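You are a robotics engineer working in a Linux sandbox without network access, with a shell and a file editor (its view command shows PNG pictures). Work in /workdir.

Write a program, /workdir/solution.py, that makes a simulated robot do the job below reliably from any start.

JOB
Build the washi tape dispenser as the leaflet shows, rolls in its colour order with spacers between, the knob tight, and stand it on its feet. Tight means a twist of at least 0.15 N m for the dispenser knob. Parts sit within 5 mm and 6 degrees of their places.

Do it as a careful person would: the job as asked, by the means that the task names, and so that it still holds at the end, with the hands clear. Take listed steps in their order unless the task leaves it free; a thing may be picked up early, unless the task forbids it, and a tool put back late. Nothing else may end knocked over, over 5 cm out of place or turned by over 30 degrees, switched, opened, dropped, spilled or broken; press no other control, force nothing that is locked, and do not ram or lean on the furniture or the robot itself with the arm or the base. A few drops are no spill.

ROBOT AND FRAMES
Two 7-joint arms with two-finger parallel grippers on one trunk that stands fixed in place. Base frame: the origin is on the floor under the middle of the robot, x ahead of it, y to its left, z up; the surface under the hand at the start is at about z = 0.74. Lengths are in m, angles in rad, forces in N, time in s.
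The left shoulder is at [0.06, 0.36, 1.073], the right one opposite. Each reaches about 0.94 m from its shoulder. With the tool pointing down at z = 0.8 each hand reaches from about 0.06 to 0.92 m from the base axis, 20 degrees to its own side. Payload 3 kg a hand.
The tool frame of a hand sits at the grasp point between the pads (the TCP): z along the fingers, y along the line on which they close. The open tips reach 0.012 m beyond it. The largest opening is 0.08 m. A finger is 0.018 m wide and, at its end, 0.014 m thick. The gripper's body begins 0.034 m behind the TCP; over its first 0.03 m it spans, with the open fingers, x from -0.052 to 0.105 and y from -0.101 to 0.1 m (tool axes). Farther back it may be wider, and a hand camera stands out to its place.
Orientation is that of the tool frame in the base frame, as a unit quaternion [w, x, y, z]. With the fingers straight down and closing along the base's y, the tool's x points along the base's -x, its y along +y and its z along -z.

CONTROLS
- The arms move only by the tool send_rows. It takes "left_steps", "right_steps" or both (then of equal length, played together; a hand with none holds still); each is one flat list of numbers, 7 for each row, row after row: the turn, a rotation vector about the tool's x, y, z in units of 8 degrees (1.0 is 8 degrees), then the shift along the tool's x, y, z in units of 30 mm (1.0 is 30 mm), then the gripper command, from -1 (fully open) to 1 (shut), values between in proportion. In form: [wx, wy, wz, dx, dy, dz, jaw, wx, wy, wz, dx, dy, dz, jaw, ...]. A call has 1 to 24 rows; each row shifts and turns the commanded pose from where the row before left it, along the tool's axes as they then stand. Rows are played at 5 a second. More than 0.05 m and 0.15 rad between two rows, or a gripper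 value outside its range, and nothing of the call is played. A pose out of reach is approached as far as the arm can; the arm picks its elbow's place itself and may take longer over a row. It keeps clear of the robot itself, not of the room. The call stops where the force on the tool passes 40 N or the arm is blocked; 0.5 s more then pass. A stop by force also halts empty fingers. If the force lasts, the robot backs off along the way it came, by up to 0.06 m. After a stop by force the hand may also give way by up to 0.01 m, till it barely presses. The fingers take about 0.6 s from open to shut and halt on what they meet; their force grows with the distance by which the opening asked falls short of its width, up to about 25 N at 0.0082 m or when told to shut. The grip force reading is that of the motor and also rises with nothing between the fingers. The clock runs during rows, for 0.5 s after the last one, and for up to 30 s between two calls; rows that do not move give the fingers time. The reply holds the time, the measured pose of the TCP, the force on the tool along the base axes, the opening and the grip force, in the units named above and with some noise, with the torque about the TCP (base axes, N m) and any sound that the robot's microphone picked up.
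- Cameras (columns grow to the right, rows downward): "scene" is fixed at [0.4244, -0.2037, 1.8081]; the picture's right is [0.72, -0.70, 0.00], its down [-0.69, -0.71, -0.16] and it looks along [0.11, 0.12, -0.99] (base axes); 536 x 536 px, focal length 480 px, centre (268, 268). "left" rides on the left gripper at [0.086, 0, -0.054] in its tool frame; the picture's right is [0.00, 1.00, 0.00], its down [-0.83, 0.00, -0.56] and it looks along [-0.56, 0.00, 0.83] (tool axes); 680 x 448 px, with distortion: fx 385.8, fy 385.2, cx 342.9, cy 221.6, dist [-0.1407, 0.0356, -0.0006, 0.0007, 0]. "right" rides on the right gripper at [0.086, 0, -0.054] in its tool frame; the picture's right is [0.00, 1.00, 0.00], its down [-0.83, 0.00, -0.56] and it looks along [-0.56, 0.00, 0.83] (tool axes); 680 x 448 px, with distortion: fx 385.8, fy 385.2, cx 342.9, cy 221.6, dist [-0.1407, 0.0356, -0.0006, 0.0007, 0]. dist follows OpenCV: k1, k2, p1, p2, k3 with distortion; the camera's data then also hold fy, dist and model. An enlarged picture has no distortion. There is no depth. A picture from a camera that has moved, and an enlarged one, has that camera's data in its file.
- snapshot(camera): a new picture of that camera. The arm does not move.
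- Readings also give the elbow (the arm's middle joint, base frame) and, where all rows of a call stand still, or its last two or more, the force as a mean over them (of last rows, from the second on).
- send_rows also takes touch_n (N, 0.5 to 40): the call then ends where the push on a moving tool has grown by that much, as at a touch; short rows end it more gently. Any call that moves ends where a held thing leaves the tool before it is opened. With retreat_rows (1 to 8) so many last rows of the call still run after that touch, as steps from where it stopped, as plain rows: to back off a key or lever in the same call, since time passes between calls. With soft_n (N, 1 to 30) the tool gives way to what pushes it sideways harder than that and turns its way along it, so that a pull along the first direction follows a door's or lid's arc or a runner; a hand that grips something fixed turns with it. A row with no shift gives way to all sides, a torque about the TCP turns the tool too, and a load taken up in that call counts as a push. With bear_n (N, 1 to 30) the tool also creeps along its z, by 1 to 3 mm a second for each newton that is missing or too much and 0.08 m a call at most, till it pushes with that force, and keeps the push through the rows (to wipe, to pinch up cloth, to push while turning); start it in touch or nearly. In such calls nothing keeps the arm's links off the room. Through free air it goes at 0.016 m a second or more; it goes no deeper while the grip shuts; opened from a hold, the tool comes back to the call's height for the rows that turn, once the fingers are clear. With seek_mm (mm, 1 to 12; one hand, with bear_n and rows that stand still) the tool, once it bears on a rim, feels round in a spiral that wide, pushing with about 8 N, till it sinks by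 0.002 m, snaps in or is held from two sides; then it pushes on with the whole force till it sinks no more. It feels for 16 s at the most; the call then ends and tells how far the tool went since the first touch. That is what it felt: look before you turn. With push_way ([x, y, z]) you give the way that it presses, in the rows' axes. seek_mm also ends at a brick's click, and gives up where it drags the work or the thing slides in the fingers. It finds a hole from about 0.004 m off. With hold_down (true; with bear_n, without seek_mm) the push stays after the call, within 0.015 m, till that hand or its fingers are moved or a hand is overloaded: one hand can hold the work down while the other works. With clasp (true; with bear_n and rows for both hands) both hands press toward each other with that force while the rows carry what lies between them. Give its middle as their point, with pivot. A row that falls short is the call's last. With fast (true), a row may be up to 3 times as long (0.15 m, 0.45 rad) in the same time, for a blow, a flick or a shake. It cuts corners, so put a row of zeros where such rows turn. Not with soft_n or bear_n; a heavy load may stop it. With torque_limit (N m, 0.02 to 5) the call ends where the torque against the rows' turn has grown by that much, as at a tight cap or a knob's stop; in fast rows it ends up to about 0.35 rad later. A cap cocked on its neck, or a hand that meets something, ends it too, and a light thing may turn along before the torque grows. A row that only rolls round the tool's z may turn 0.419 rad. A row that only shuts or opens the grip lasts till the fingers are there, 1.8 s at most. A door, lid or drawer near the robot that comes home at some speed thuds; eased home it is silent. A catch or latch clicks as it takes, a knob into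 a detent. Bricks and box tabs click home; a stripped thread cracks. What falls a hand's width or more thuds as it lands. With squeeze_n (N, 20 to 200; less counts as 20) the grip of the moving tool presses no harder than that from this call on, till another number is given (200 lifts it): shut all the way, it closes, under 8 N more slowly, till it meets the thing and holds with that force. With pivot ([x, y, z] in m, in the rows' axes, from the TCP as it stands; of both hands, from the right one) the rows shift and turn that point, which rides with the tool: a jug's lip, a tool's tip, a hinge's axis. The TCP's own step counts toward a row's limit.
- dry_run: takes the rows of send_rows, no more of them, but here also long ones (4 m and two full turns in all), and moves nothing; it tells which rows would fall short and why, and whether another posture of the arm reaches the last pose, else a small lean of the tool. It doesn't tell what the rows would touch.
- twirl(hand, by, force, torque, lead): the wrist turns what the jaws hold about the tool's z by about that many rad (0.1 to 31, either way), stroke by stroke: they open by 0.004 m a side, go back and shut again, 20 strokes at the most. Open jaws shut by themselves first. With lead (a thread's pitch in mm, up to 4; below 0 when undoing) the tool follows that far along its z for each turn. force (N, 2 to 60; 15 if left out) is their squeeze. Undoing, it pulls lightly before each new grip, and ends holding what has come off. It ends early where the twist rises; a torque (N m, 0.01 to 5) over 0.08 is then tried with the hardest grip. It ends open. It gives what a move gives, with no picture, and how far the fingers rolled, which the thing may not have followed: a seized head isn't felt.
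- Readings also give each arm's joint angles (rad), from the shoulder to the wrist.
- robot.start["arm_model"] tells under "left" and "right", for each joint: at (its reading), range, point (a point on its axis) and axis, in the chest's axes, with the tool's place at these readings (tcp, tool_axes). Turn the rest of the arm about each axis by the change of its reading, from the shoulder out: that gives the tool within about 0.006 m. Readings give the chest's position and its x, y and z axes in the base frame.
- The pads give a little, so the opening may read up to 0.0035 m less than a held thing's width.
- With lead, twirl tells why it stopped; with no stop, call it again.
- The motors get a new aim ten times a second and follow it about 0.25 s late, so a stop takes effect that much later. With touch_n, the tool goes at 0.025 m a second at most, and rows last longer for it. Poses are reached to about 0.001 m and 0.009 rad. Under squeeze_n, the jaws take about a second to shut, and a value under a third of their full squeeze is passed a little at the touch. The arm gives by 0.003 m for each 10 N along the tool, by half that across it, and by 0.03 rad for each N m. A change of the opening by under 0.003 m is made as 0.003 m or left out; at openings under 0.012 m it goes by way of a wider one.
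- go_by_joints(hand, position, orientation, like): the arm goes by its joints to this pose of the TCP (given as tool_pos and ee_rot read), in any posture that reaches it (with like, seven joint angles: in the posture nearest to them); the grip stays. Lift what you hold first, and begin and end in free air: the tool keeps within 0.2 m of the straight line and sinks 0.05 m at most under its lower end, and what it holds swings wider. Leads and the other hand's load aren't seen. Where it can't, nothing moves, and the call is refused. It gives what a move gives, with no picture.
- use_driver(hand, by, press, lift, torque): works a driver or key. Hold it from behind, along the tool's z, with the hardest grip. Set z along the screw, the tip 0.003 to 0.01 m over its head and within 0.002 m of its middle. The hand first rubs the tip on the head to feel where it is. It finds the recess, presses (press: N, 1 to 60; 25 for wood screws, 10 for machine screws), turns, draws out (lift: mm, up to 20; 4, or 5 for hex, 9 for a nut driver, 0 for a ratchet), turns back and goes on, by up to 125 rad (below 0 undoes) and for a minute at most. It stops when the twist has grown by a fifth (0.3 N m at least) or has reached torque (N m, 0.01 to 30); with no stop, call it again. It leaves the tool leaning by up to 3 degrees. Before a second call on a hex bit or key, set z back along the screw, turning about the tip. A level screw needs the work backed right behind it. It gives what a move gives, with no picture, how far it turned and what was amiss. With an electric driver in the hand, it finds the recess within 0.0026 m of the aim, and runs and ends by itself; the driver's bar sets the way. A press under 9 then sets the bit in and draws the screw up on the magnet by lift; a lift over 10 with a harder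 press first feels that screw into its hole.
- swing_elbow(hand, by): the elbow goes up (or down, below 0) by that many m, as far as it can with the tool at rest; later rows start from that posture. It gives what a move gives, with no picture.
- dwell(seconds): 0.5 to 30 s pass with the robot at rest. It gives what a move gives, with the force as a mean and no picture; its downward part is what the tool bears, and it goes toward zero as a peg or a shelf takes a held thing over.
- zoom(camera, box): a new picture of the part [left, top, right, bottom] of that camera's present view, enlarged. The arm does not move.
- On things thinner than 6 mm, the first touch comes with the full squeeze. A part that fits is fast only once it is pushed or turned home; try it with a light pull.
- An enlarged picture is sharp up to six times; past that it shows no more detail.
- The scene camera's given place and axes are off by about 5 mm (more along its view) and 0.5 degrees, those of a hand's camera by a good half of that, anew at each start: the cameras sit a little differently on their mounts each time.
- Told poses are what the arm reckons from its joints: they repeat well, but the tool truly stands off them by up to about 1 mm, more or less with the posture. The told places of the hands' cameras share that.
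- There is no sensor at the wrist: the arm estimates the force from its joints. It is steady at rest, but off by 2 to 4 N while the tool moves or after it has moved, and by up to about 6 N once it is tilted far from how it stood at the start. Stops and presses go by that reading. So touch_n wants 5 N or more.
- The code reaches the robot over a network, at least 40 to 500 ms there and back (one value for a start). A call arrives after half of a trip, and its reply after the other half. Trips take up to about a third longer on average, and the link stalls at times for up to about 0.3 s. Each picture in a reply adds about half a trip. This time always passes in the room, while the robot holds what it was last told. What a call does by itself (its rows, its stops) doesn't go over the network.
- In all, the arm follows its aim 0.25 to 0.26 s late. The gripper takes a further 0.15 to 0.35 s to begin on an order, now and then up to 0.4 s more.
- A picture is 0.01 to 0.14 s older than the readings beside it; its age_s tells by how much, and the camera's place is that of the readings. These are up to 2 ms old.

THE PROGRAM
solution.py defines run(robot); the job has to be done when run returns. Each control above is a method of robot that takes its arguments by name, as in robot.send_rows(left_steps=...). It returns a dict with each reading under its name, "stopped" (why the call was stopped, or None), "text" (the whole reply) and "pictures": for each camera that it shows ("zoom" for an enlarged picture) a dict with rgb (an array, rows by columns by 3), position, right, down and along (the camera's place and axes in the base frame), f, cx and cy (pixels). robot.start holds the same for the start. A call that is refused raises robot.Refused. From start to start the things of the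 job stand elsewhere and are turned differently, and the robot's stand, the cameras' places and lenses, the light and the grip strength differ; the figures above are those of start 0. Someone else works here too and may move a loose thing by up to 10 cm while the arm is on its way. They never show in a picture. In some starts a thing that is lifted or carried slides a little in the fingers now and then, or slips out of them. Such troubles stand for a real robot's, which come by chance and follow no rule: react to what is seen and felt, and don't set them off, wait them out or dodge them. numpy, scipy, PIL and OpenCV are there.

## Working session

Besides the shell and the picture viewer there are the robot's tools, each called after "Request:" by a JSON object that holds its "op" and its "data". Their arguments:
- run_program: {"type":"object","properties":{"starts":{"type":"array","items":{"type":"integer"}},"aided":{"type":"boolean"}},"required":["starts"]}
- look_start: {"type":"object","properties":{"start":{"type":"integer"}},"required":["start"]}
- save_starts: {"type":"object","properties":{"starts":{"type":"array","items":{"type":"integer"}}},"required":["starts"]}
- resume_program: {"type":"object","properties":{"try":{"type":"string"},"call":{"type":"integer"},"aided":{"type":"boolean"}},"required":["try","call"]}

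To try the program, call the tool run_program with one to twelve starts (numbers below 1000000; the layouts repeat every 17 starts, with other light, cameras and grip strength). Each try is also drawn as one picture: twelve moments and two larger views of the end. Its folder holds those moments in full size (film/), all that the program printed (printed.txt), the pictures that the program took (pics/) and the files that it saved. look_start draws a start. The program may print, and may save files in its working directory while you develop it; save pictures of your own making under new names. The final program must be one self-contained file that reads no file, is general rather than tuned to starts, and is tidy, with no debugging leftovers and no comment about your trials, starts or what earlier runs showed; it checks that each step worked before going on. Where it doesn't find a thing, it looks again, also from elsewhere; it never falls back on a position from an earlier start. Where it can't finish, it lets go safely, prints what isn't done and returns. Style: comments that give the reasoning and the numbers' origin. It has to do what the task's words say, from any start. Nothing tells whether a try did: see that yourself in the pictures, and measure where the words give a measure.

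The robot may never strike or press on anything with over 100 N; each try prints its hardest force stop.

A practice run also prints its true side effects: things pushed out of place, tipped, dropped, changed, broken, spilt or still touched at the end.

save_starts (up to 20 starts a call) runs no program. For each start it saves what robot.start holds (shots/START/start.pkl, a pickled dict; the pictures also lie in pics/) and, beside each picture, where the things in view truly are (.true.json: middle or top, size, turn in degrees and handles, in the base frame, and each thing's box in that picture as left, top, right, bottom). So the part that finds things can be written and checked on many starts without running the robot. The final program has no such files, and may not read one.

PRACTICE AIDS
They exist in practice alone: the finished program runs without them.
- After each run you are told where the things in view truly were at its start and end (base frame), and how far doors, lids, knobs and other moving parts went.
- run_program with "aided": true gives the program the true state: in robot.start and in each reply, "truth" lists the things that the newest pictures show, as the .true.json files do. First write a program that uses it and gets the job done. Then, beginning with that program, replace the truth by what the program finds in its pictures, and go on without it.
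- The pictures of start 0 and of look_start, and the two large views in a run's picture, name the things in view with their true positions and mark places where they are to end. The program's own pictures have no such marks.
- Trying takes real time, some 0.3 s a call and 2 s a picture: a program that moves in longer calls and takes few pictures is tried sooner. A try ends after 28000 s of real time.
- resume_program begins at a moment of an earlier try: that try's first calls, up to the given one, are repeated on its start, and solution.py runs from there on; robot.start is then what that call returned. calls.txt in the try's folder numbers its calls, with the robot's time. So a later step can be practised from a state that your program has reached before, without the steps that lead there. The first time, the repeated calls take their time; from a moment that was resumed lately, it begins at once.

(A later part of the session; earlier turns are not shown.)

```bash
cd /workdir && cat src/d_arm.py src/z_dev.py
```

```text
# -------------------------------------------------------------------------------------- arms

ROW_TURN, ROW_SHIFT, FULL_OPENING = 8 * DEG, 0.03, 0.08  # units of send_rows
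FINGERTIP = 12 * MM  # beyond the grasp point
CLEAR = TABLE + 0.19  # grasp point in transit: a held roll passes 40 mm over the axle's stud
TOUCH = 10.0  # N; the force estimate is off by up to 6 N


def picture_axes(picture):
    """The camera's axes, made exactly square again after their rounding."""
    axes = np.array([picture["right"], picture["down"], picture["along"]]).T
    return Rotation.from_matrix(axes).as_matrix()


class Arm:
    """One arm with its gripper and camera. tool is the measured pose, aim the commanded one."""

    def __init__(self, robot, side):
        self.robot, self.side = robot, side
        self.outward = 1 if side == "left" else -1
        model = robot.start["arm_model"][side]
        self.shoulder = np.add(robot.start["chest position"], model["point"][0])
        self.wrist_range = model["range"][6]
        self.rise = 0.0  # added to told heights, so that the table lies at TABLE
        self.note(robot.start)
        self.aim, self.gap = self.tool.copy(), FULL_OPENING
        self.lens = robot.start["pictures"][side]
        self.told_mount = inverse(self.tool) @ frame(self.lens["position"], picture_axes(self.lens))
        self.mount = self.told_mount
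        # The near-white tablecloth fills the brighter part of the picture above the fingers.
        pixels = self.lens["rgb"][:300].reshape(-1, 3).astype(float)
        brightness = pixels.sum(1)
        self.gains = 200 / np.median(pixels[brightness >= np.percentile(brightness, 70)], axis=0)
        self.part, self.held = None, None  # what the fingers hold, and its pose in the tool frame

    def note(self, reply):
        w, x, y, z = reply[self.side + "_ee_rot"]
        self.tool = frame(reply[self.side + "_tool_pos"] + UP * self.rise,
                          Rotation.from_quat([x, y, z, w]).as_matrix())
        self.opening = reply[self.side + "_opening"]
        self.push = reply[self.side + "_ft_force"][2]
        self.wrist = reply[self.side + "_joint angles"][6]

    # Reach

    def azimuth(self, point):
        return bearing(point - self.shoulder)

    def spare_reach(self, tool):
        """By how much the wrist stays within the stretched arm (lengths from arm_model)."""
        flange = tool[:3, 3] - 0.207 * tool[:3, 2] - self.shoulder
        along = flange @ tool[:3, 2]
        return 0.719 - np.hypot(along, np.linalg.norm(flange - along * tool[:3, 2]) - 0.088)

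    def twist(self, tool):
        """Heading against the line from the shoulder, in the wrist's range of -209 to 119 deg
        (mirrored on the right) if it can be had."""
        twist = wrap(heading_of(tool) - self.azimuth(tool[:3, 3])) * self.outward
        return wrap(twist + 45 * DEG) - 45 * DEG

    def can_take(self, tool):
        return self.spare_reach(tool) > 4 * MM and -195 * DEG < self.twist(tool) < 116 * DEG

    def leaning(self, point, heading):
        """The tool pointing down at a point, leaning outward no more than the reach demands."""
        outward = level(self.azimuth(point))
        for lean in np.arange(0, 26) * DEG:
            tool = frame(point, rotation_by(np.cross(outward, UP) * lean) @ pointing_down(heading))
            if self.spare_reach(tool) > 14 * MM:
                break
        return tool

    def looking_at(self, point, distance, heading, roll=0.0):
        """The tool pose that puts a point in the middle of the picture."""
        axes = pointing_down(heading, roll=roll)
        return frame(point - axes @ apply(self.mount, [0, 0, distance]), axes)

    # Motion

    def rows(self, start, goal, step, turn=0.13):
        vector = rotation_vector(start[:3, :3].T @ goal[:3, :3])
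        shift = goal[:3, 3] - start[:3, 3]
        count = int(np.ceil(max(np.linalg.norm(shift) / step, np.linalg.norm(vector) / turn, 1)))
        return [np.r_[shift @ start[:3, :3] @ rotation_by(vector * i / count), vector] / count
                for i in range(count)]

    def play(self, rows, **options):
        """Plays rows of shifts (m) and turns (rad). Returns why they stopped, or None."""
        jaw = 1 - 2 * self.gap / FULL_OPENING
        for first in range(0, len(rows), 24):
            batch = rows[first:first + 24]
            steps = [float(value) for row in batch
                     for value in (*row[3:] / ROW_TURN, *row[:3] / ROW_SHIFT, jaw)]
            reply = self.robot.send_rows(**{self.side + "_steps": steps}, **options)
            self.note(reply)
            if reply["stopped"]:
                on_line = "row's line" in reply["text"]
                self.aim = self.as_far_as_got(batch) if on_line else self.tool.copy()
                return reply["stopped"]
            for row in batch:
                self.aim = self.aim @ nudge(row)
        return None

    def as_far_as_got(self, rows):
        """The pose on the rows' way that is nearest to the tool; a touch leaves the aim there."""
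        start, way = self.aim, []
        for row in rows:
            way += [start @ nudge(row * share) for share in np.linspace(0, 1, 20)]
            start = way[-1]
        return min(way, key=lambda pose: discrepancy(pose, self.tool))

    def move(self, *poses, step=0.035, **options):
        """Goes through the poses in straight lines. Returns whether nothing stopped it."""
        rows = []
        for start, goal in zip((self.aim, *poses), poses):
            # The arm lags by a row, so it would cut a corner without a pause.
            rows += [np.zeros(6)] * bool(rows) + self.rows(start, goal, step)
        return self.play(rows, **options) is None

    def travel(self, goal, height=CLEAR):
        """Up to a clear height, across and down to the goal."""
        start, end = (raised(pose, max(0, height - pose[2, 3])) for pose in (self.aim, goal))
        way = [start] if self.aim[2, 3] < height - 5 * MM else []
        if abs(self.twist(end) - self.twist(start)) > 150 * DEG:
            # The short way round might lead through the wrist's stop.
            middle = (start[:3, 3] + end[:3, 3]) / 2
            twist = (self.twist(end) + self.twist(start)) / 2 * self.outward
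            way.append(self.leaning(middle, self.azimuth(middle) + twist))
        arrived = self.move(*way, end, *([goal] if goal[2, 3] < height else []))
        if not arrived:
            return False
        # Rows are relative, so errors in the aim would add up. What the tool is off by in free
        # air is such an error, plus about 0.5 mm of friction in the joints.
        if discrepancy(self.tool, goal) > 4 * MM:
            self.aim = self.tool.copy()
            return self.move(goal)
        self.aim = self.aim @ nudge(self.rows(self.aim, self.tool, 1)[0] / 2)
        return True

    def feel(self, goal, step=4 * MM):
        """Moves slowly and stops at a touch. Returns whether the goal was reached."""
        return self.move(goal, step=step, touch_n=TOUCH)

    def correct(self, goal, point, tolerance):
        """Takes out the arm's lag of up to 1 mm at a point (base frame) that rides with the tool."""
        for _ in range(3):
            error = goal @ inverse(self.tool)
            if span(apply(error, point), point) < tolerance:
                break
            self.move(frame(apply(error, point) - point) @ self.aim)

    def open(self, gap):
        self.gap, self.part = min(gap, FULL_OPENING), None
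        self.play([np.zeros(6)])

    def close(self, width, force=20):
        """Shuts the fingers. Returns whether they met something of about this width."""
        self.gap = 0.0
        self.play([np.zeros(6)], squeeze_n=force)
        return self.grips(width)

    def grips(self, width):
        return -4 * MM < self.opening - width < 2.5 * MM  # the pads give by up to 3.5 mm

    # Camera

    def fingers(self):
        """Both fingers with their poses in the tool frame: blocks that widen toward the hand."""
        half = self.opening / 2 / MM
        finger = Solid([(half, -34), (half + 60, -34), (half + 15, 12), (half, 12)], -12, 12)
        return [([finger], frame(rotation=np.array([[0, 0, side], [side, 0, 0], [0, 1, 0]])))
                for side in (1, -1)]

    def view(self, picture):
        # The camera's told axes have more digits than the tool's quaternion.
        tool = frame(self.tool[:3, 3], picture_axes(picture) @ self.told_mount[:3, :3].T)
        blockers = [(solids, tool @ pose) for solids, pose in self.fingers()]
        return View(picture, tool, self.mount, self.gains, blockers)

    def look(self, points=None, margin=15 * MM):
        """A picture, enlarged on the given points if that gains detail."""
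        if points is not None:
            camera = self.tool @ self.mount
            pixels = project(self.lens, camera, points)
            extent = np.array(self.lens["rgb"].shape[1::-1])
            border = margin * self.lens["f"] / np.linalg.norm(points.mean(0) - camera[:3, 3])
            low, high = np.clip([pixels.min(0) - border, pixels.max(0) + border], 0, extent)
            size = max(*(high - low) / extent, 0.25) * extent
            if size[0] < 0.9 * extent[0]:
                corner = np.clip((low + high - size) / 2, 0, extent - size)
                box = [int(value) for value in (*corner, *corner + size)]
                return self.view(self.robot.zoom(camera=self.side, box=box)["pictures"]["zoom"])
        return self.view(self.robot.snapshot(camera=self.side)["pictures"][self.side])

    def calibrate(self, sightings, middles):
        """Finds the camera's true mount and the table's height from rings seen from several
        sides. Each sighting holds a ring's index, the tool's pose and the ring's middle in the
        camera's frame. middles are the rings' rough places, at their known heights."""
        def residuals(values):
            mount = self.told_mount @ nudge(values[:6] * MM)
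            shifts = np.column_stack([values[7:].reshape(-1, 2), np.full(len(middles), values[6])])
            errors = []
            for index, tool, seen in sightings:
                expected = apply(inverse(tool @ mount), middles[index] + shifts[index] * MM)
                # Only the direction of a sighting is exact, to about 0.2 mm.
                errors += list((expected - seen * expected[2] / seen[2])[:2] / (0.2 * MM))
            # The mount is off by about 3 mm and 5 mrad, the table by little.
            return np.r_[errors, values[:7] / [3, 3, 3, 5, 5, 5, 3]]

        values = np.zeros(7 + 2 * len(middles))
        for loss in ("soft_l1", "cauchy"):
            values = least_squares(residuals, values, loss=loss, f_scale=2.0).x
        self.mount = self.told_mount @ nudge(values[:6] * MM)
        self.rise -= values[6] * MM
        self.tool, self.aim = (raised(pose, -values[6] * MM) for pose in (self.tool, self.aim))
        return np.median(abs(residuals(values)[:-7])) * 0.2 * MM




# ======== development hooks (not part of the final program)
import pickle as _pickle, sys as _sys, time as _time
np.set_printoptions(precision=4, suppress=True, linewidth=200)
class _Recorder:
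    """Logs every call; the first calls may come from an earlier log."""
    def __init__(self, robot, replay=None, upto=0):
        self._robot, self._old, self._upto, self.n = robot, replay, upto, 0
        self._file = open("rec.pkl", "wb") if robot is not None else None
        self.Refused = robot.Refused if robot is not None else KeyError
        self.start = self._unpack(replay[0][2]) if replay else robot.start
        self._save("start", {}, self.start); self.truth = {}; self._note(self.start); self.clock = 0
    def _unpack(self, r):
        r = dict(r); r["pictures"] = {k: dict(p, rgb=cv2.imdecode(p["rgb"], 1)) for k, p in r.get("pictures", {}).items()}; return r
    def _save(self, name, kw, r):
        if self._file:
            r = dict(r); r["pictures"] = {k: dict(p, rgb=cv2.imencode(".png", p["rgb"])[1]) for k, p in (r.get("pictures") or {}).items()}
            _pickle.dump((name, kw, r), self._file); self._file.flush()
    def _note(self, r):
        if r.get("truth"): self.truth = r["truth"]
        self.clock = r.get("clock", getattr(self, "clock", 0))
    def __getattr__(self, name):
        def call(**kw):
            self.n += 1
            if self._old and self.n <= self._upto:
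                if self.n >= len(self._old) or self._old[self.n][0] != name and {name, self._old[self.n][0]} != {"zoom", "snapshot"}:
                    raise SystemExit(f"replay ends or diverges at {self.n}: {name}")
                r = self._unpack(self._old[self.n][2])
                if r["pictures"]:
                    p = list(r["pictures"].values())[0]; r["pictures"] = {"zoom" if name == "zoom" else kw["camera"]: p}
            else:
                r = getattr(self._robot, name)(**kw)
            self._save(name, kw, r); self._note(r)
            extra = [l for l in r["text"].split("\n") if not l.startswith(("left_", "right_", "chest", "clock", "stops so far")) and "joints allow" not in l]
            if name == "send_rows" and extra: print("   !", self.n, extra)
            return r
        return call
def _load(path):
    out = []
    with open(path, "rb") as f:
        while True:
            try: out.append(_pickle.load(f))
            except EOFError: return out
_R = [None]; _FITS = []; _T0 = _time.time()
def _true(point):
    t = min(_R[0].truth, key=lambda t: np.linalg.norm(np.array(t["centre"]) - point), default=None)
    return "" if t is None else f"true {t['name']} d={((point - t['centre']) * 1e3).round(1)} yaw {t['yaw']} tilt {t['tilt']}"
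def _wrap(cls, name, after):
    f = getattr(cls, name)
    def g(self, *a, **k):
        r = f(self, *a, **k); print(f"[{_R[0].n} t={_R[0].clock:.0f} w={_time.time()-_T0:.0f}] {name}", after(self, r, *a)); return r
    setattr(cls, name, g)
def _pp(T): return f"{(T[:3, 3] * 1e3).round(1)} yaw {np.degrees(bearing(T[:3, 0])):.1f} tilt {np.degrees(tilt_of(T)):.1f}"
_wrap(Arm, "calibrate", lambda s, r, a, b: f"{s.side} n={len(a)} res {r*1e3:.3f} rise {s.rise*1e3:.2f} mount {(s.mount[:3,3]*1e3).round(2)} {(rotation_vector(s.told_mount[:3,:3].T@s.mount[:3,:3])*1e3).round(1)}")
_wrap(Arm, "close", lambda s, r, *a: f"{s.side} {r} {s.opening} F {s.push}")
_wrap(Arm, "correct", lambda s, r, g, p, t: f"err {((apply(s.tool @ inverse(g), p) - p) * 1e3).round(2)}")
_wrap(Job, "survey", lambda s, r: f"site {s.site} front {s.front():.3f} trays {[_pp(t) for t in s.trays.values()]} missing {[p.name for p in s.parts if p.pose is None]}")
_wrap(Job, "plan_grasp", lambda s, r, a, p: f"{p.name} {_pp(p.pose)} heading {np.degrees(r[0]):.0f} {r[1:]}")
_wrap(Job, "see_axle", lambda s, r, *a: f"{r} {_pp(s.axle)} {_true(apply(s.axle, [-.0125, -.002, .068]))}")
_wrap(Job, "measure_held", lambda s, r, a, *v: f"{(apply(a.held, a.part.grip) * 1e3).round(1)} axis {np.degrees(a.held[:2, 2]).round(1)} {_true(apply(r.tool @ a.held, a.part.shape.middle))}")
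_wrap(Job, "close_up", lambda s, r, *a: _pp(r))
_wrap(Job, "lower", lambda s, r, a, *x: f"left {r*1e3:.1f} F {a.push}")
_wrap(Job, "is_seated", lambda s, r, a, p: f"{p.name} {r} ======")
_wrap(Job, "stroke", lambda s, r, a, *x: f"{x[1:]} {r} q7 {a.wrist}")
_wrap(Job, "is_standing", lambda s, r, *x: f"{r}")
_locate = locate
def locate(view, shape, pose, *a, **k):
    fit, q = _locate(view, shape, pose, *a, **k)
    caller = _sys._getframe(1); caller = caller.f_back if caller.f_code.co_name == "locate_resting" else caller
    if _R[0]._robot is None: _FITS.append((_R[0].n, caller.f_code.co_name, view, shape, fit, list(view.blockers)))
    if caller.f_code.co_name not in ("find", "calibrate"):
        print(f"      fit {caller.f_code.co_name} q={q:.2f} c={view.colour_share(shape, fit)[0]:.2f} moved {((apply(fit, shape.middle) - apply(pose, shape.middle)) * 1e3).round(1)}")
    return fit, q
_run = run
REPLAY = None
def run(robot):
    _R[0] = _Recorder(robot, *((_load(f"/workdir/runs/{REPLAY[0]}/rec.pkl"), REPLAY[1]) if REPLAY else ()))
    import builtins
    log = open("log.txt", "w"); _print = builtins.print
    def p(*a, **k):
        _print(*a, **k, file=log); log.flush()
        if not str(a[0]).startswith(("[", " ")): _print(f"[{_R[0].n} t={_R[0].clock:.0f}]", *a)
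    globals()["print"] = p
    print("wall", _time.strftime("%H:%M:%S"))
    _run(_R[0])
    print("end wall", _time.strftime("%H:%M:%S"))
```

```bash
cd /workdir && sed -n 1,420p src/e_job.py
```

```text
# --------------------------------------------------------------------------------------- job

class Retry(Exception):
    """One attempt at a step has come to nothing; things have to be looked at anew."""


class Part:
    """A loose part. seat (in the axle's frame), grip and width are in mm."""

    def __init__(self, name, shape, seat, grip, width, tray, perch):
        self.name, self.shape, self.seat = name, shape, frame(np.array(seat) * MM)
        self.grip, self.width = np.array(grip) * MM, width * MM
        self.tray, self.perch = tray, perch  # whose tray it starts on, how high over the table
        self.pose = None  # where it was last seen lying
        self.lost_at = None

    @property
    def is_ring(self):
        return self.shape not in (RAIL, SIDE, KNOB)

    @property
    def resting_shape(self):
        return RAIL_IN_BLOCK if self.shape is RAIL else self.shape


def leaflet_steps():
    """The parts in the order in which they go on. Grip points keep the fingertips 1.5 to 3.5 mm
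    above a part's underside, except on the thin spacers, which lie on pedestals."""
    parts = []
    for index, colour in enumerate(COLOUR_ORDER):
        if index:
            parts.append(Part(f"spacer {index}", SPACER, (0, 0, 6 + 18 * index), (0, 0, 7.5), 49.5,
                              "right", PEDESTAL))
        parts.append(Part(f"{colour} roll", ROLLS[colour], (0, 0, 9 + 18 * index), (0, 0, 15.5),
                          43.4, "left", TRAY_FLOOR))
    return parts + [Part("rail", RAIL, (*RAIL_HOLE, 1), (0, 0, 108), 13, "left", 8 * MM),
                    Part("side", SIDE, (0, 0, 116), (-9, -2, 13.5), 56, "right", PEDESTAL),
                    Part("knob", KNOB, (0, 0, 131), (0, 0, 15), 30, "left", TRAY_FLOOR)]


def box_distance(points, low, high):
    return np.linalg.norm(np.maximum(np.maximum(low - points, points - high), 0), axis=1).min()


def clearances(tool, gap, obstacles):
    """Least distances from the obstacle points to the open fingers and to the gripper's body."""
    points = apply(inverse(tool), obstacles) / MM
    points[:, 1] = abs(points[:, 1])
    half = gap / 2 / MM
    fingers = min(box_distance(points, [-11, half, -6], [11, half + 15, 12]),
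                  box_distance(points, [-13, half, -34], [13, half + 35, -6]))
    return fingers * MM, box_distance(points, [-52, 0, -250], [105, 101, -34]) * MM


class Job:
    def __init__(self, robot):
        self.left, self.right = Arm(robot, "left"), Arm(robot, "right")
        self.arms = (self.left, self.right)
        self.parts, self.fitted = leaflet_steps(), []
        self.trays = {}  # pose of each arm's tray
        self.stands = []  # pedestals and the rail's block: tray, shape, pose on the tray
        self.site = (self.left.tool[:3, 3] + self.right.tool[:3, 3]) / 2  # where to build
        self.axle = None  # the axle's pose as last seen
        self.knob_drop = 0.0  # how far the knob has been screwed down
        self.todo = ["set the axle between the trays", *(f"fit the {p.name}" for p in self.parts),
                     "tighten the knob", "stand the dispenser on its feet"]

    def build(self):
        self.survey()
        steps = [self.place_axle, *(lambda part=part: self.fit(part) for part in self.parts),
                 self.tighten, self.stand]
        for step in steps:
            for attempts_left in reversed(range(8)):
                try:
                    step()
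                    break
                except Retry as trouble:
                    print(f"{self.todo[0]}: {trouble}")
                    self.let_go()
                    if not attempts_left:
                        raise Failure(str(trouble)) from trouble
            del self.todo[0]

    # Sharing the table between the arms

    def park(self, arm):
        """Raises the arm over the outer half of its tray, out of the other one's way."""
        if (arm.tool[1, 3] - self.site[1]) * arm.outward < 0.33 or arm.tool[2, 3] < CLEAR - 0.01:
            place = np.array([self.site[0] - 0.03, self.site[1] + 0.35 * arm.outward, CLEAR + 0.02])
            arm.travel(arm.leaning(place, arm.azimuth(place)))

    def other(self, arm):
        return self.right if arm is self.left else self.left

    def use(self, arm):
        self.park(self.other(arm))
        return arm

    def arm_for(self, point):
        """The arm on whose side of the site a point lies, unless only the other reaches it."""
        return self.use(min(self.arms, key=lambda arm: 0.1 * (self.site - point)[1] * arm.outward
                            + max(span(point, arm.shoulder), 0.76)))

    # What lies where

    def ground(self, point):
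        """Height of the table or the tray's floor under a point."""
        inside = any(abs(apply(inverse(tray), point)[:2]).max() < TRAY_HALF
                     for tray in self.trays.values())
        return TABLE + TRAY_FLOOR * inside

    def loose(self, but=None):
        return [part for part in self.parts
                if part is not but and part not in self.fitted and part.pose is not None]

    def obstacles(self, but):
        things = [(part.shape, part.pose) for part in self.loose(but)]
        things += [(shape, self.trays[tray] @ pose) for tray, shape, pose in self.stands]
        things += [(TRAY_RIM, tray) for tray in self.trays.values()]
        if self.axle is not None:
            things += [(AXLE, self.axle)] + [(p.shape, self.axle @ p.seat) for p in self.fitted]
        return np.vstack([apply(pose, shape.cloud) for shape, pose in things])

    def seated(self, but=None):
        """The solids of the fitted parts, in the axle's frame."""
        return [solid for part in self.fitted if part.shape is not but
                for solid in shifted(part.shape.solids, part.seat[:3, 3])]

    def dispenser(self):
        """The axle's shape with what is on it. The spacers hardly show against the cloth."""
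        if not self.fitted:
            return AXLE
        spacers = [solid for solid in self.seated() if solid.colour == SPACER.colour]
        return Shape(AXLE.solids + self.seated(but=SPACER), spacers)

    def survey(self):
        """Finds both trays with their parts, and calibrates each camera on the rings there."""
        middles = [self.find_rings(arm) for arm in self.arms]
        self.site = np.mean(middles, axis=0)
        for arm, middle in zip(self.arms, middles):
            self.use(arm)
            self.survey_tray(arm, middle)
        self.site = self.choose_site()

    def own_parts(self, arm):
        return [part for part in self.parts if part.tray == arm.side]

    def spot_parts(self, view, parts, centre, radius):
        """Notes the poses of those parts that the view shows on their perches."""
        for shape in dict.fromkeys(part.resting_shape for part in parts):
            alike = [part for part in parts if part.resting_shape is shape]
            guess = upright([centre[0], centre[1], TABLE + alike[0].perch])
            fits = [pose for pose, _ in find(view, shape, guess, radius, 3 + len(alike))]
            # Of like parts the one nearest to the site is taken first.
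            for part, pose in zip(alike, sorted(fits[:len(alike)],
                                                key=lambda pose: span(pose[:3, 3], self.site))):
                part.pose = pose

    def find_rings(self, arm):
        """The middle of the rings on an arm's tray, from the start picture or from further ones."""
        rings = [part for part in self.own_parts(arm) if part.is_ring]
        view = arm.view(arm.lens)
        for x, y in ((0.68, 0.3), (0.55, 0.3), (0.8, 0.3), (0.68, 0.5), (0.68, 0.1), (None, None)):
            self.spot_parts(view, rings, apply(view.camera, [0, 0, 0.4]), 0.4)
            found = [ring.pose[:3, 3] for ring in rings if ring.pose is not None]
            if len(found) >= 2:
                return np.mean(found, axis=0)
            if x is None:
                raise Failure(f"the {arm.side} tray was not found")
            self.use(arm).travel(arm.looking_at(np.array([x, y * arm.outward, TABLE]), 0.45, 0))
            view = arm.look()

    def survey_tray(self, arm, middle):
        parts = self.own_parts(arm)
        for distance in (0.4, 0.46, 0.34):
            # Aimed beyond the rings, the view takes in the tray's far row as well.
            arm.travel(arm.looking_at(middle + [0.05, 0, 0], distance, 0))
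            view = arm.look()
            for part in parts:
                part.pose = None
            self.spot_parts(view, parts, middle, 0.2)
            found = [part for part in parts if part.pose is not None]
            if len(found) < 3:
                continue
            middle = np.mean([part.pose[:3, 3] for part in found], axis=0)
            tray, quality = find_tray(view, middle)
            if quality > 0.3:
                self.trays[arm.side] = tray
                if len(found) == len(parts):
                    break
        if arm.side not in self.trays:
            raise Failure(f"the {arm.side} tray was not found")
        self.calibrate(arm, [part for part in found if part.is_ring], view)
        for part in found:
            if part.shape in STANDS:
                place = upright([*part.pose[:2, 3], TABLE])
                self.stands.append((arm.side, STANDS[part.shape],
                                    inverse(self.trays[arm.side]) @ place))

    def calibrate(self, arm, rings, view):
        """Turning the hand shows the camera's offset across the tool, rolling it the offset along
        the tool, and a near view tells its offset from its angle."""
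        middles = np.array([apply(ring.pose, ring.shape.middle) for ring in rings])
        centre = middles.mean(0)
        azimuth = arm.azimuth(centre)
        poses = [arm.looking_at(centre, 0.3, azimuth + turn * DEG, roll * DEG)
                 for turn, roll in ((80, 0), (15, 22), (-15, -22), (-80, 0))]
        # The near view is taken over the nearest rings, well away from the upright rail.
        nearest = middles[middles[:, 0] < middles[:, 0].min() + 0.05].mean(0)
        poses.append(arm.looking_at(nearest + [0.025, 0, 0], 0.18, 0))
        sightings = []
        for pose in poses + [None]:
            for index, ring in enumerate(rings):
                fit, quality = locate_resting(view, ring.shape, ring.pose, 14 * MM, rise=3 * MM)
                if quality > GOOD_FIT and view.outline(ring.shape, fit)[2] > 0.95:
                    seen = apply(inverse(view.camera) @ fit, ring.shape.middle)
                    sightings.append((index, view.tool, seen))
            if pose is not None:
                arm.travel(pose)
                view = arm.look()
        if len(sightings) < 10 or arm.calibrate(sightings, middles) > 0.6 * MM:
            raise Failure(f"the {arm.side} camera could not be calibrated")

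    def tray_distance(self, points):
        return np.min([np.linalg.norm(np.maximum(abs(apply(inverse(tray), points)[..., :2])
                                                 - TRAY_HALF, 0), axis=-1)
                       for tray in self.trays.values()], axis=0)

    def front(self):
        """How near to the robot the table surely comes: the trays stand on it."""
        corners = lattice([TRAY_HALF, TRAY_HALF, 0], TRAY_HALF)
        return np.mean([apply(tray, corners)[:, 0].min() for tray in self.trays.values()])

    def choose_site(self):
        """A place between the trays that both hands reach upright, well back from the edge."""
        middle = np.mean([tray[:3, 3] for tray in self.trays.values()], axis=0)
        places = middle + lattice([0.1, 0.06, 0], 5 * MM)
        reach = np.max([np.linalg.norm((places - arm.shoulder)[:, :2], axis=1)
                        for arm in self.arms], axis=0)
        depth = places[:, 0] - self.front()
        # The base plate reaches 65 mm from the axle.
        cost = (np.maximum(reach, 0.72) + 0.2 * abs(depth - 0.14)
                + 0.2 * abs(places[:, 1] - middle[1])
                + 5 * np.maximum(0.075 - depth, 0) + 5 * np.maximum(0.085 - self.tray_distance(places), 0))
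        return places[cost.argmin()]

    # Looking again

    def lookouts(self, around):
        """Yields views from above: of a place, of its surroundings, then of the whole table."""
        near = around + np.array([(0, 0, 0), (-0.12, 0, 0), (0.12, 0, 0), (0, 0.2, 0), (0, -0.2, 0)])
        wide = self.site + [0.03, 0, 0] + lattice([0.15, 0.5, 0], 0.25)
        for spot in [*near, *sorted(wide, key=lambda spot: span(spot, around))]:
            spot = np.array([spot[0], spot[1], TABLE])
            arm = self.arm_for(spot)
            pose = arm.looking_at(spot, 0.34, arm.azimuth(spot))
            if arm.can_take(pose) and arm.travel(pose):
                yield arm.look(), spot

    def spot(self, view, part, centre, radius):
        """The part's pose in a view, on its perch or on the ground, or None."""
        taken = [other.pose[:3, 3] for other in self.loose(but=part) if other.shape is part.shape]
        taken += [] if self.axle is None else [self.axle[:3, 3]]
        fits = []
        for height in {part.perch, TRAY_FLOOR / 2}:
            guess = upright([centre[0], centre[1], TABLE + height])
            fits += [fit for fit in find(view, part.resting_shape, guess, radius, 4 + len(taken))
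                     if all(span(fit[0][:3, 3], place) > 0.03 for place in taken)]
        return max(fits, key=lambda fit: fit[1])[0] if fits else None

    def hunt(self, part):
        around = self.trays[part.tray][:3, 3] if part.lost_at is None else part.lost_at
        for view, spot in self.lookouts(around):
            part.pose = self.spot(view, part, spot, 0.22)
            if part.pose is not None:
                return
        raise Failure(f"the {part.name} was not found")

    def lose(self, part, place, why):
        part.pose, part.lost_at = None, place.copy()
        raise Retry(why)

    def see_axle(self, view, reach=8 * MM):
        """Measures the axle in a view, also if it has been moved. Returns whether it was seen."""
        shape = self.dispenser()
        pose, quality = locate_resting(view, shape, self.axle, reach, 25 * DEG)
        if quality < GOOD_FIT:
            return False
        self.axle = upright([*pose[:2, 3], TABLE], bearing(pose[:3, 0]))
        return True

    def hunt_axle(self):
        shape = self.dispenser()
        for view, spot in self.lookouts(self.site if self.axle is None else self.axle[:3, 3]):
            fits = find(view, shape, upright(spot), 0.2)
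            if fits:
                self.axle = upright([*fits[0][0][:2, 3], TABLE], bearing(fits[0][0][:3, 0]))
                return
        raise Failure("the axle was not found standing")

    def inspect_axle(self, arm, heading):
        """Measures the axle from close above; if it is not there, finds it and starts over."""
        over = self.axle[:3, 3] + UP * 0.2 + 0.01 * level(heading)
        arm.travel(arm.leaning(over, heading))
        if not self.see_axle(arm.look(), 14 * MM):
            self.hunt_axle()
            raise Retry("the axle has moved")

    # Picking up and putting down

    def grasp_pose(self, arm, part, heading, lift=0.0):
        tool = arm.leaning(apply(part.pose, part.grip) + UP * lift, heading)
        # On bare ground the fingertips stay 1 mm clear of it.
        corners = apply(tool, lattice([9 * MM, part.width / 2 + 0.02, 0], 1) + UP * FINGERTIP)
        return raised(tool, max(0, self.ground(tool[:3, 3]) + MM - corners[:, 2].min()))

    def plan_grasp(self, arm, part):
        """The heading, extra height and opening that leave the hand most room."""
        azimuth = arm.azimuth(part.pose[:3, 3])
        if part.shape is SIDE:  # only its foot and the edge opposite are parallel
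            headings = [(bearing(part.pose[:3, 0]), 0), (bearing(-part.pose[:3, 0]), 4 * MM)]
        else:
            headings = [(azimuth + turn, abs(turn) * MM) for turn in np.arange(-110, 111, 10) * DEG]
        obstacles, options = self.obstacles(but=part), []
        lifts = (0, 5 * MM) if part.shape.solids[0].high > 10 * MM else (0,)
        for (heading, cost), lift, play in itertools.product(headings, lifts, (16 * MM, 8 * MM)):
            tool = self.grasp_pose(arm, part, heading, lift)
            if arm.can_take(tool):
                fingers, body = clearances(tool, part.width + play, obstacles)
                room = 2 * min(fingers, 3 * MM) + 0.7 * min(body, 15 * MM) + 0.2 * play
                sideways = abs(tool[2, 1]) * 0.05  # one pad higher than the other
                options.append((room - cost - 0.5 * lift - sideways, heading, lift, part.width + play))
        if not options:
            raise Failure(f"the {part.name} is out of reach")
        return max(options)[1:]

    def fetch(self, part):
        """Picks the part up and returns the arm that holds it."""
        for _ in range(6):
            if part.pose is None:
                self.hunt(part)
            arm = self.arm_for(part.pose[:3, 3])
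            heading, lift, arm.gap = self.plan_grasp(arm, part)
            arm.travel(raised(self.grasp_pose(arm, part, heading, lift), 0.06))
            view, expected = arm.look(), part.pose
            part.pose, quality = locate_resting(view, part.resting_shape, expected, 12 * MM, rise=MM)
            if quality < GOOD_FIT:
                part.lost_at = expected[:3, 3]
                part.pose = self.spot(view, part, expected[:3, 3], 0.12)
            elif span(part.pose[:3, 3], expected[:3, 3]) < 12 * MM:
                break
        else:
            raise Retry("the part does not stay where it is seen")
        if part.shape is SIDE:
            heading += wrap(bearing(part.pose[:3, 0]) - bearing(expected[:3, 0]))
        grasp = self.grasp_pose(arm, part, heading, lift)
        top = apply(part.pose, part.shape.cloud)[:, 2].max()
        arm.move(raised(grasp, top + FINGERTIP + 6 * MM - grasp[2, 3]))
        if not arm.feel(grasp, 5 * MM):
            raise Retry("the fingers met something on the way down")
        if not arm.close(part.width):
            raise Retry("the fingers missed the part")
        arm.part, arm.held = part, inverse(arm.tool) @ part.pose
        arm.held[1, 3] -= apply(arm.held, part.grip)[1]  # the fingers have centred it
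        return arm

    def let_go(self):
        """Puts whatever is held back where it came from, opens the hands and raises them."""
        for arm in self.arms:
            if arm.part is not None and arm.part.pose is not None and arm.grips(arm.part.width):
                back = arm.part.pose @ inverse(arm.held)
                arm.travel(raised(back, 0.035), self.carrying_height(arm))
                arm.feel(back)
            if arm.gap == 0:
                arm.open(arm.opening + 0.014)
            if arm.aim[2, 3] < CLEAR:
                arm.move(raised(arm.aim, CLEAR - arm.aim[2, 3]))

    def carrying_height(self, arm):
        return max(CLEAR, TABLE + AXLE_HEIGHT + 0.02 + apply(arm.held, arm.part.shape.cloud)[:, 2].max())

    def check_held(self, arm):
        if not arm.grips(arm.part.width):
            part, arm.part = arm.part, None
            self.lose(part, arm.tool[:3, 3], "the part has slipped out of the fingers")

    def measure_held(self, arm, view=None):
        """Finds the part in the fingers. It can slide along the pads and swing between them."""
        self.check_held(arm)
        part = arm.part
        view = view or arm.look(apply(arm.tool @ arm.held, part.shape.cloud))
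        spin = 0 if part.shape.round else 1.5 * DEG
        spread = [2 * MM, 0.5 * MM, 1.5 * MM, 1.5 * DEG, 4 * DEG, spin]
        for slide, swing in ((4 * MM, 6 * DEG), (15 * MM, 35 * DEG)):
            pose, quality = locate(view, part.shape, view.tool @ arm.held,
                                   [slide, 0, slide, 2 * DEG, swing, 0], spread, view.tool)
            if quality > GOOD_FIT + 0.1:
                break
        if quality < GOOD_FIT:
            raise Retry("the part cannot be made out in the fingers")
        arm.held = inverse(view.tool) @ pose
        return view

    # Setting the axle between the trays

    def site_yaw(self):
        """Rail toward the robot: both hands can then look along the plate, and the left one can
        tip the dispenser sideways, where its wrist has most room."""
        return self.left.azimuth(self.site) + 25 * DEG

    def well_placed(self, turn=25 * DEG):
        return (span(self.axle[:3, 3], self.site) < 0.02
                and abs(wrap(bearing(self.axle[:3, 0]) - self.site_yaw())) < turn)

    def place_axle(self, tolerance=25 * DEG):
        if self.axle is None:
            self.hunt_axle()
        if self.well_placed(tolerance):
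            return
        place = self.axle[:3, 3]
```

```bash
cd /workdir && sed -n '421,$p' src/e_job.py
```

```text
        arm = self.use(min(self.arms, key=lambda arm: span(place, arm.shoulder)))
        if span(place, self.left.shoulder) < 0.78 and self.fitted:
            arm = self.use(self.left)
        turn = wrap(self.site_yaw() - bearing(self.axle[:3, 0]))
        # A leaning hand keeps its camera behind it; an upright one shares the turn out evenly.
        heading = arm.azimuth(place) - 0.5 * turn
        self.inspect_axle(arm, heading)
        place, turn = self.axle[:3, 3], wrap(self.site_yaw() - bearing(self.axle[:3, 0]))
        height, width = self.axle_grip()
        grasp = arm.leaning(place + UP * height, heading)
        arm.gap = width + 0.02
        arm.move(raised(grasp, AXLE_HEIGHT + 0.03 - height))
        if not arm.feel(grasp, 5 * MM) or not arm.close(width):
            raise Retry("the fingers missed the axle")
        # Carried just clear of the cloth and the trays' rims, it stays upright should it slip.
        way = np.linspace(place, self.site, 8)
        lift = 16 * MM if self.tray_distance(way).min() < 0.068 else 3 * MM
        poses = [frame((self.site - place) * share) @ turned(grasp, place, UP * turn * share)
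                 for share in np.linspace(0, 1, 2 + int(abs(turn) / (100 * DEG)))]
        carried = arm.move(*(raised(pose, lift) for pose in poses), step=0.015)
        if carried:
            arm.feel(poses[-1])
        self.axle = arm.tool @ inverse(grasp) @ self.axle
        self.axle = upright([*self.axle[:2, 3], TABLE], bearing(self.axle[:3, 0]))
        arm.open(width + 0.02)
        self.inspect_axle(arm, arm.azimuth(self.axle[:3, 3]))
        if not self.well_placed(tolerance):
            raise Retry("the axle is not yet in its place")

    def axle_grip(self):
        """Height and width of the best hold on the axle as far as it is built."""
        shapes = [part.shape for part in self.fitted]
        if KNOB in shapes:
            return 142.5 * MM + 6 * MM - self.knob_drop, 30 * MM
        if SIDE in shapes:
            return 139 * MM, 6 * MM  # the stud
        if len(shapes) > 8:
            return 129.5 * MM, 12 * MM  # the neck
        return 109 * MM, 28.6 * MM  # the column, with the stud 7 mm short of the palm

    # Fitting a part

    def fit(self, part):
        if part.lost_at is not None and span(part.lost_at, self.axle[:3, 3]) < 0.08:
            # A part lost over the axle may have fallen into place.
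            if self.is_seated(self.arm_for(self.axle[:3, 3]), part):
                return
        if part.shape is not KNOB:
            self.place_axle()
        arm = self.fetch(part)
        if part.is_ring:
            self.thread(arm)
        else:
            {RAIL: self.insert_rail, SIDE: self.lay_side, KNOB: self.start_knob}[part.shape](arm)
        arm.open(part.width + 0.014)
        if not self.is_seated(arm, part):
            self.lose(part, self.axle[:3, 3], "the part is not in its seat")

    def is_seated(self, arm, part):
        """Looks whether the part sits in its place, and if so counts it as fitted."""
        heading = bearing(self.axle[:3, 0]) if not part.is_ring else arm.azimuth(self.axle[:3, 3])
        arm.travel(arm.leaning(self.axle[:3, 3] + UP * 0.195 - 0.02 * level(heading), heading))
        view = arm.look(apply(self.axle, AXLE.cloud))
        covers = shifted(AXLE.solids + self.seated(), -part.seat[:3, 3])
        seat = self.axle @ part.seat
        tilt = 2 * DEG * (part.shape is RAIL)
        pose, quality = locate(view, part.shape.behind(covers), seat,
                               [2 * MM, 2 * MM, 4 * MM, tilt, tilt, 2 * DEG * (part.shape is SIDE)],
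                               [MM, MM, 2 * MM, DEG, DEG, DEG * (part.shape is SIDE)])
        error = apply(pose, part.shape.middle) - apply(seat, part.shape.middle)
        # Seen from above, a height is much less certain than a place.
        if quality < GOOD_FIT or np.linalg.norm(error / [3, 3, 7]) > MM:
            return False
        self.fitted.append(part)
        return True

    def tool_for(self, arm, seat, heading):
        """The tool pose that holds the part at this pose; round parts may be turned any way."""
        if arm.part.shape.round:
            axes = pointing_down(heading)
            axis = axes @ arm.held[:3, 2]
            axes = rotation_by(turn_onto(axis * np.sign(axis[2]), UP)) @ axes
            middle = arm.part.shape.middle
            return frame(apply(seat, middle) - axes @ apply(arm.held, middle), axes)
        return seat @ inverse(arm.held)

    def present(self, arm, heading, height, advance=0.0):
        """Carries the part to a height over its seat and a little beyond it, so that the camera
        sees past it, and measures the axle from there. Returns the view."""
        for _ in range(3):
            over = frame(UP * height + advance * level(heading)) @ self.axle @ arm.part.seat
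            goal = self.tool_for(arm, over, heading)
            if not arm.can_take(goal):
                raise Retry("the axle is out of reach")
            arm.travel(goal, self.carrying_height(arm))
            self.check_held(arm)
            before = self.axle
            view = self.measure_held(arm, arm.look())
            view.blockers.append((arm.part.shape.solids, view.tool @ arm.held))
            if self.see_axle(view):
                return view
            fits = find(view, self.dispenser(), before, 0.12)
            if not fits:
                break
            self.axle = upright([*fits[0][0][:2, 3], TABLE], bearing(fits[0][0][:3, 0]))
        self.let_go()
        self.hunt_axle()
        raise Retry("the axle has moved")

    def close_up(self, arm, shape, pose, points, spread, basis=None):
        """A finer measure of a seat from an enlarged picture of these points of it."""
        view = arm.look(apply(pose, points), 8 * MM)
        view.blockers.append((arm.part.shape.solids, view.tool @ arm.held))
        return refine([view], shape, pose, pose if basis is None else basis, spread)

    def line_up(self, arm, seat, heading, height):
        """Holds the part at a height straight over the seat, as measured in the fingers there."""
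        over = raised(seat, height)
        for _ in range(3):
            goal = self.tool_for(arm, over, heading)
            arm.move(goal, step=0.02)
            self.measure_held(arm)
            needed = self.tool_for(arm, over, heading)
            if np.linalg.norm(apply(needed @ inverse(goal), over[:3, 3]) - over[:3, 3]) < 3 * MM:
                break
        arm.move(needed)
        arm.correct(needed, over[:3, 3], 0.35 * MM)

    def lower(self, arm, depth, step=2 * MM):
        """Lowers the part until it touches. Returns how much of the depth is left."""
        bottom = arm.tool[2, 3] - depth
        arm.feel(raised(arm.aim, -depth), step)
        self.check_held(arm)
        return arm.tool[2, 3] - bottom

    def thread(self, arm):
        """Passes a ring over the axle as far as the palm allows; it slides the rest of the way."""
        part, heading = arm.part, arm.azimuth(self.axle[:3, 3])
        if part.shape is SPACER:  # white like the cloth, it only shows against a tray
            heading = bearing(self.trays[self.other(arm).side][:3, 3] - self.axle[:3, 3])
        top = AXLE_HEIGHT - part.seat[2, 3]
        self.present(arm, heading, top + 0.035, 0.01)
        seat = self.axle @ part.seat
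        # The stud may come within 5 mm of the palm, which begins 34 mm behind the grasp point.
        stud_depth = (arm.held[2, 3] + 29 * MM) / abs(arm.held[2, 2])
        above_shoulder, release = 119 * MM - part.seat[2, 3], max(top - stud_depth, MM)
        goal = self.tool_for(arm, raised(seat, above_shoulder), heading)
        arm.move(raised(goal, 0.025), goal, step=0.02)
        arm.correct(goal, goal[:3, 3], 0.8 * MM)
        if self.lower(arm, above_shoulder - release, 4 * MM) > 3 * MM:
            raise Retry("the ring caught on the axle's shoulder")

    def insert_rail(self, arm):
        part = arm.part
        heading = bearing(-self.axle[:3, :3] @ part.seat[:3, 3])  # rolls behind, not in the way
        self.present(arm, heading, 0.03)
        base = Shape([BASE], self.seated() + [COLUMN])
        self.axle = self.close_up(arm, base, self.axle, base.cloud, [MM, MM, 0.3 * MM, 0, 0, DEG])
        self.line_up(arm, self.axle @ part.seat, heading, 11 * MM)
        if self.lower(arm, 11 * MM) > 3 * MM:
            raise Retry("the rail missed its hole")

    def lay_side(self, arm):
        part, rail = arm.part, self.fitted[-1]
        heading = heading_of(self.axle @ part.seat @ inverse(arm.held))
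        self.present(arm, heading, 0.135, 0.008)  # the plate hides all that is nearer
        top = Shape(AXLE_TOP, self.seated())
        neck = self.close_up(arm, top, self.axle, top.cloud, [MM, MM, 0.3 * MM, 0, 0, 0])
        foot = self.axle @ rail.seat
        view = arm.look(apply(foot, RAIL.cloud[RAIL.cloud[:, 2] > 0.07]))
        pose, quality = locate(view, RAIL, foot, [2 * MM, 2 * MM, 0, 0, 0, 0],
                               [MM, MM, 0.3 * MM, 0.3 * DEG, 0.3 * DEG, 0])
        if quality < GOOD_FIT:
            raise Retry("the rail cannot be made out")
        # Both holes share what the rail's top and the neck are off their nominal distance.
        ends = np.array([neck[:3, 3], apply(pose, [0, 0, 0.119])])
        yaw = bearing(ends[1] - ends[0]) - bearing(rail.seat[:3, 3])
        seat = upright([*ends.mean(0)[:2], TABLE], yaw) @ frame(-rail.seat[:3, 3] * [0.5, 0.5, 0])
        self.line_up(arm, seat @ part.seat, heading, 22 * MM)
        if self.lower(arm, 22 * MM) > 3 * MM:
            raise Retry("the side caught on the neck or the rail")

    def start_knob(self, arm):
        """Sets the knob on the stud, where its thread takes hold 4.5 mm down."""
        part, heading = arm.part, arm.azimuth(self.axle[:3, 3])
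        self.present(arm, heading, 0.04, 0.03)
        top = Shape(AXLE_TOP[2:], self.seated())
        stud = self.close_up(arm, top, self.axle, top.cloud, [MM, MM, 0.3 * MM, 0, 0, 0])
        self.line_up(arm, stud @ part.seat, heading, 7 * MM)
        if self.lower(arm, 8 * MM, 1.5 * MM) > 4 * MM:
            raise Retry("the knob missed the stud")

    # Tightening

    def tighten(self):
        """Screws the knob down in strokes. Pressed on the cloth, the dispenser holds about
        0.015 N m for each newton and then turns along, which keeps the thread from stripping."""
        arm = self.use(self.left)
        self.inspect_axle(arm, bearing(self.axle[:3, 0]))
        centre = self.axle[:3, 3] + UP * 142.5 * MM  # tips 5.5 mm over the side plate
        arm.gap = 0.042
        arm.move(raised(arm.leaning(centre, heading_of(arm.aim)), 0.025))
        if not arm.feel(arm.leaning(centre, heading_of(arm.aim)), 5 * MM):
            raise Retry("the fingers met something on the way down")
        # The thread takes six turns of 1 mm; a stroke is three quarters of a turn.
        for _ in range(14):
            if self.stroke(arm, centre, 14, 0.41, 13, 0.22) and self.stroke(arm, centre, 24, 0.05, 10, 0.3):
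                # The reading is noisy, so a last turn without a limit takes up all that 24 N hold.
                self.stroke(arm, centre, 24, 0.05, 6, None)
                self.knob_drop = 6 * MM
                self.fitted[-1].seat = raised(self.fitted[-1].seat, -self.knob_drop)
                return
        raise Retry("the knob does not come tight")

    def stroke(self, arm, centre, press, turn, count, torque):
        """Grips the knob, presses (N) and turns it by up to count rows. Returns whether the twist
        rose by the torque (N m)."""
        low, high = arm.wrist_range[0] + 0.15, arm.wrist_range[1] - 0.15
        back = int(np.ceil(min(turn * count - (arm.wrist - low), high - arm.wrist - 0.41) / 0.41))
        arm.play(arm.rows(arm.aim, arm.leaning(centre, heading_of(arm.aim)), 0.02)
                 + [np.r_[0, 0, 0, 0, 0, -0.41]] * back)
        if not arm.close(30 * MM, 200):
            raise Retry("the fingers missed the knob")
        count = min(count, int((arm.wrist - low) / turn))
        depth = press * 0.45 * MM  # arm and pads together give by 4.5 mm for 10 N
        arm.move(raised(arm.aim, -depth), step=4 * MM)
        stop = arm.play([np.r_[0, 0, 0, 0, 0, turn]] * count,
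                        **({"torque_limit": torque} if torque else {}))
        if not stop:
            arm.move(raised(arm.aim, depth))
        arm.open(0.042)
        return "torque" in (stop or "")

    # Standing it up

    def stand(self):
        """Tips the dispenser over its base plate's foot edge, holding it by the knob.

        The hand leans by 52 deg at first and by 38 deg the other way at the end, which keeps
        the palm off the table. Swivelling by 55 deg on the way keeps both ends within reach.
        """
        arm = self.use(self.left)
        self.axle_turned(arm)
        self.place_axle(12 * DEG)
        self.inspect_axle(arm, bearing(self.axle[:3, 0]))
        heading = bearing(-self.axle[:3, 1])
        grasp = frame(self.axle[:3, 3] + UP * 143.5 * MM, pointing_down(heading, 52 * DEG))
        arm.gap = 0.05
        arm.travel(grasp @ frame([0, 0, -0.04]), CLEAR + 0.02)
        if not arm.feel(grasp, 5 * MM) or not arm.close(30 * MM, 200):
            raise Retry("the fingers missed the knob")
        held = inverse(grasp) @ self.axle
        end = np.array([max(self.site[0], self.front() + 0.09), self.middle_of_gap(), TABLE])
        swivel = wrap(arm.azimuth(end) - 120 * DEG - heading)
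        poses = [self.tipped(share, swivel, end) for share in np.linspace(0, 1, 25)]
        rows = [row for start, goal in zip(poses, poses[1:])
                for row in arm.rows(start @ inverse(held), goal @ inverse(held), 0.02)]
        arm.play(rows)
        arm.open(0.05)
        arm.move(arm.aim @ frame([0, 0, -0.05]))
        arm.move(raised(arm.aim, CLEAR - arm.aim[2, 3]))
        if not self.is_standing(poses[-1]):
            self.hunt_axle()
            raise Retry("the dispenser has dropped back on its base plate")

    def middle_of_gap(self):
        places = self.site + lattice([0, 0.06, 0], 5 * MM)
        return places[self.tray_distance(places).argmax(), 1]

    def axle_turned(self, arm):
        arm.travel(arm.leaning(self.axle[:3, 3] + UP * 0.2, bearing(self.axle[:3, 0])))
        fits = find(arm.look(), self.dispenser(), self.axle, 0.02, 1)
        if not fits:
            return self.hunt_axle()
        self.axle = upright([*fits[0][0][:2, 3], TABLE], bearing(fits[0][0][:3, 0]))

    def tipped(self, share, swivel, end):
        """The axle's pose part of the way over. The foot edge stays on the table and glides back
        once the weight has passed over it, so that the dispenser ends centred on the end point."""
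        foot = apply(self.axle, [0, -FOOT, 0])
        pose = turned(self.axle, foot, self.axle[:3, 0] * share * np.pi / 2)
        pose = turned(pose, foot, UP * swivel * share)
        last_foot = end - 0.065 * level(bearing(-self.axle[:3, 1]) + swivel)
        return frame((last_foot - foot) * share ** 2) @ pose

    def is_standing(self, pose):
        shape = self.dispenser()
        for view, _ in itertools.islice(self.lookouts(apply(pose, UP * 0.07)), 3):
            _, quality = locate_resting(view, Shape(shape.solids, shape.covers, (0, 0, 70)), pose,
                                        0.03, 20 * DEG)
            if quality > GOOD_FIT:
                return True
        return False


def run(robot):
    job = Job(robot)
    try:
        job.build()
    except (Failure, robot.Refused) as trouble:
        print(f"Stopped: {trouble}. Not done: {'; '.join(job.todo)}.")
        job.let_go()
    for arm in job.arms:
        job.park(arm)
```

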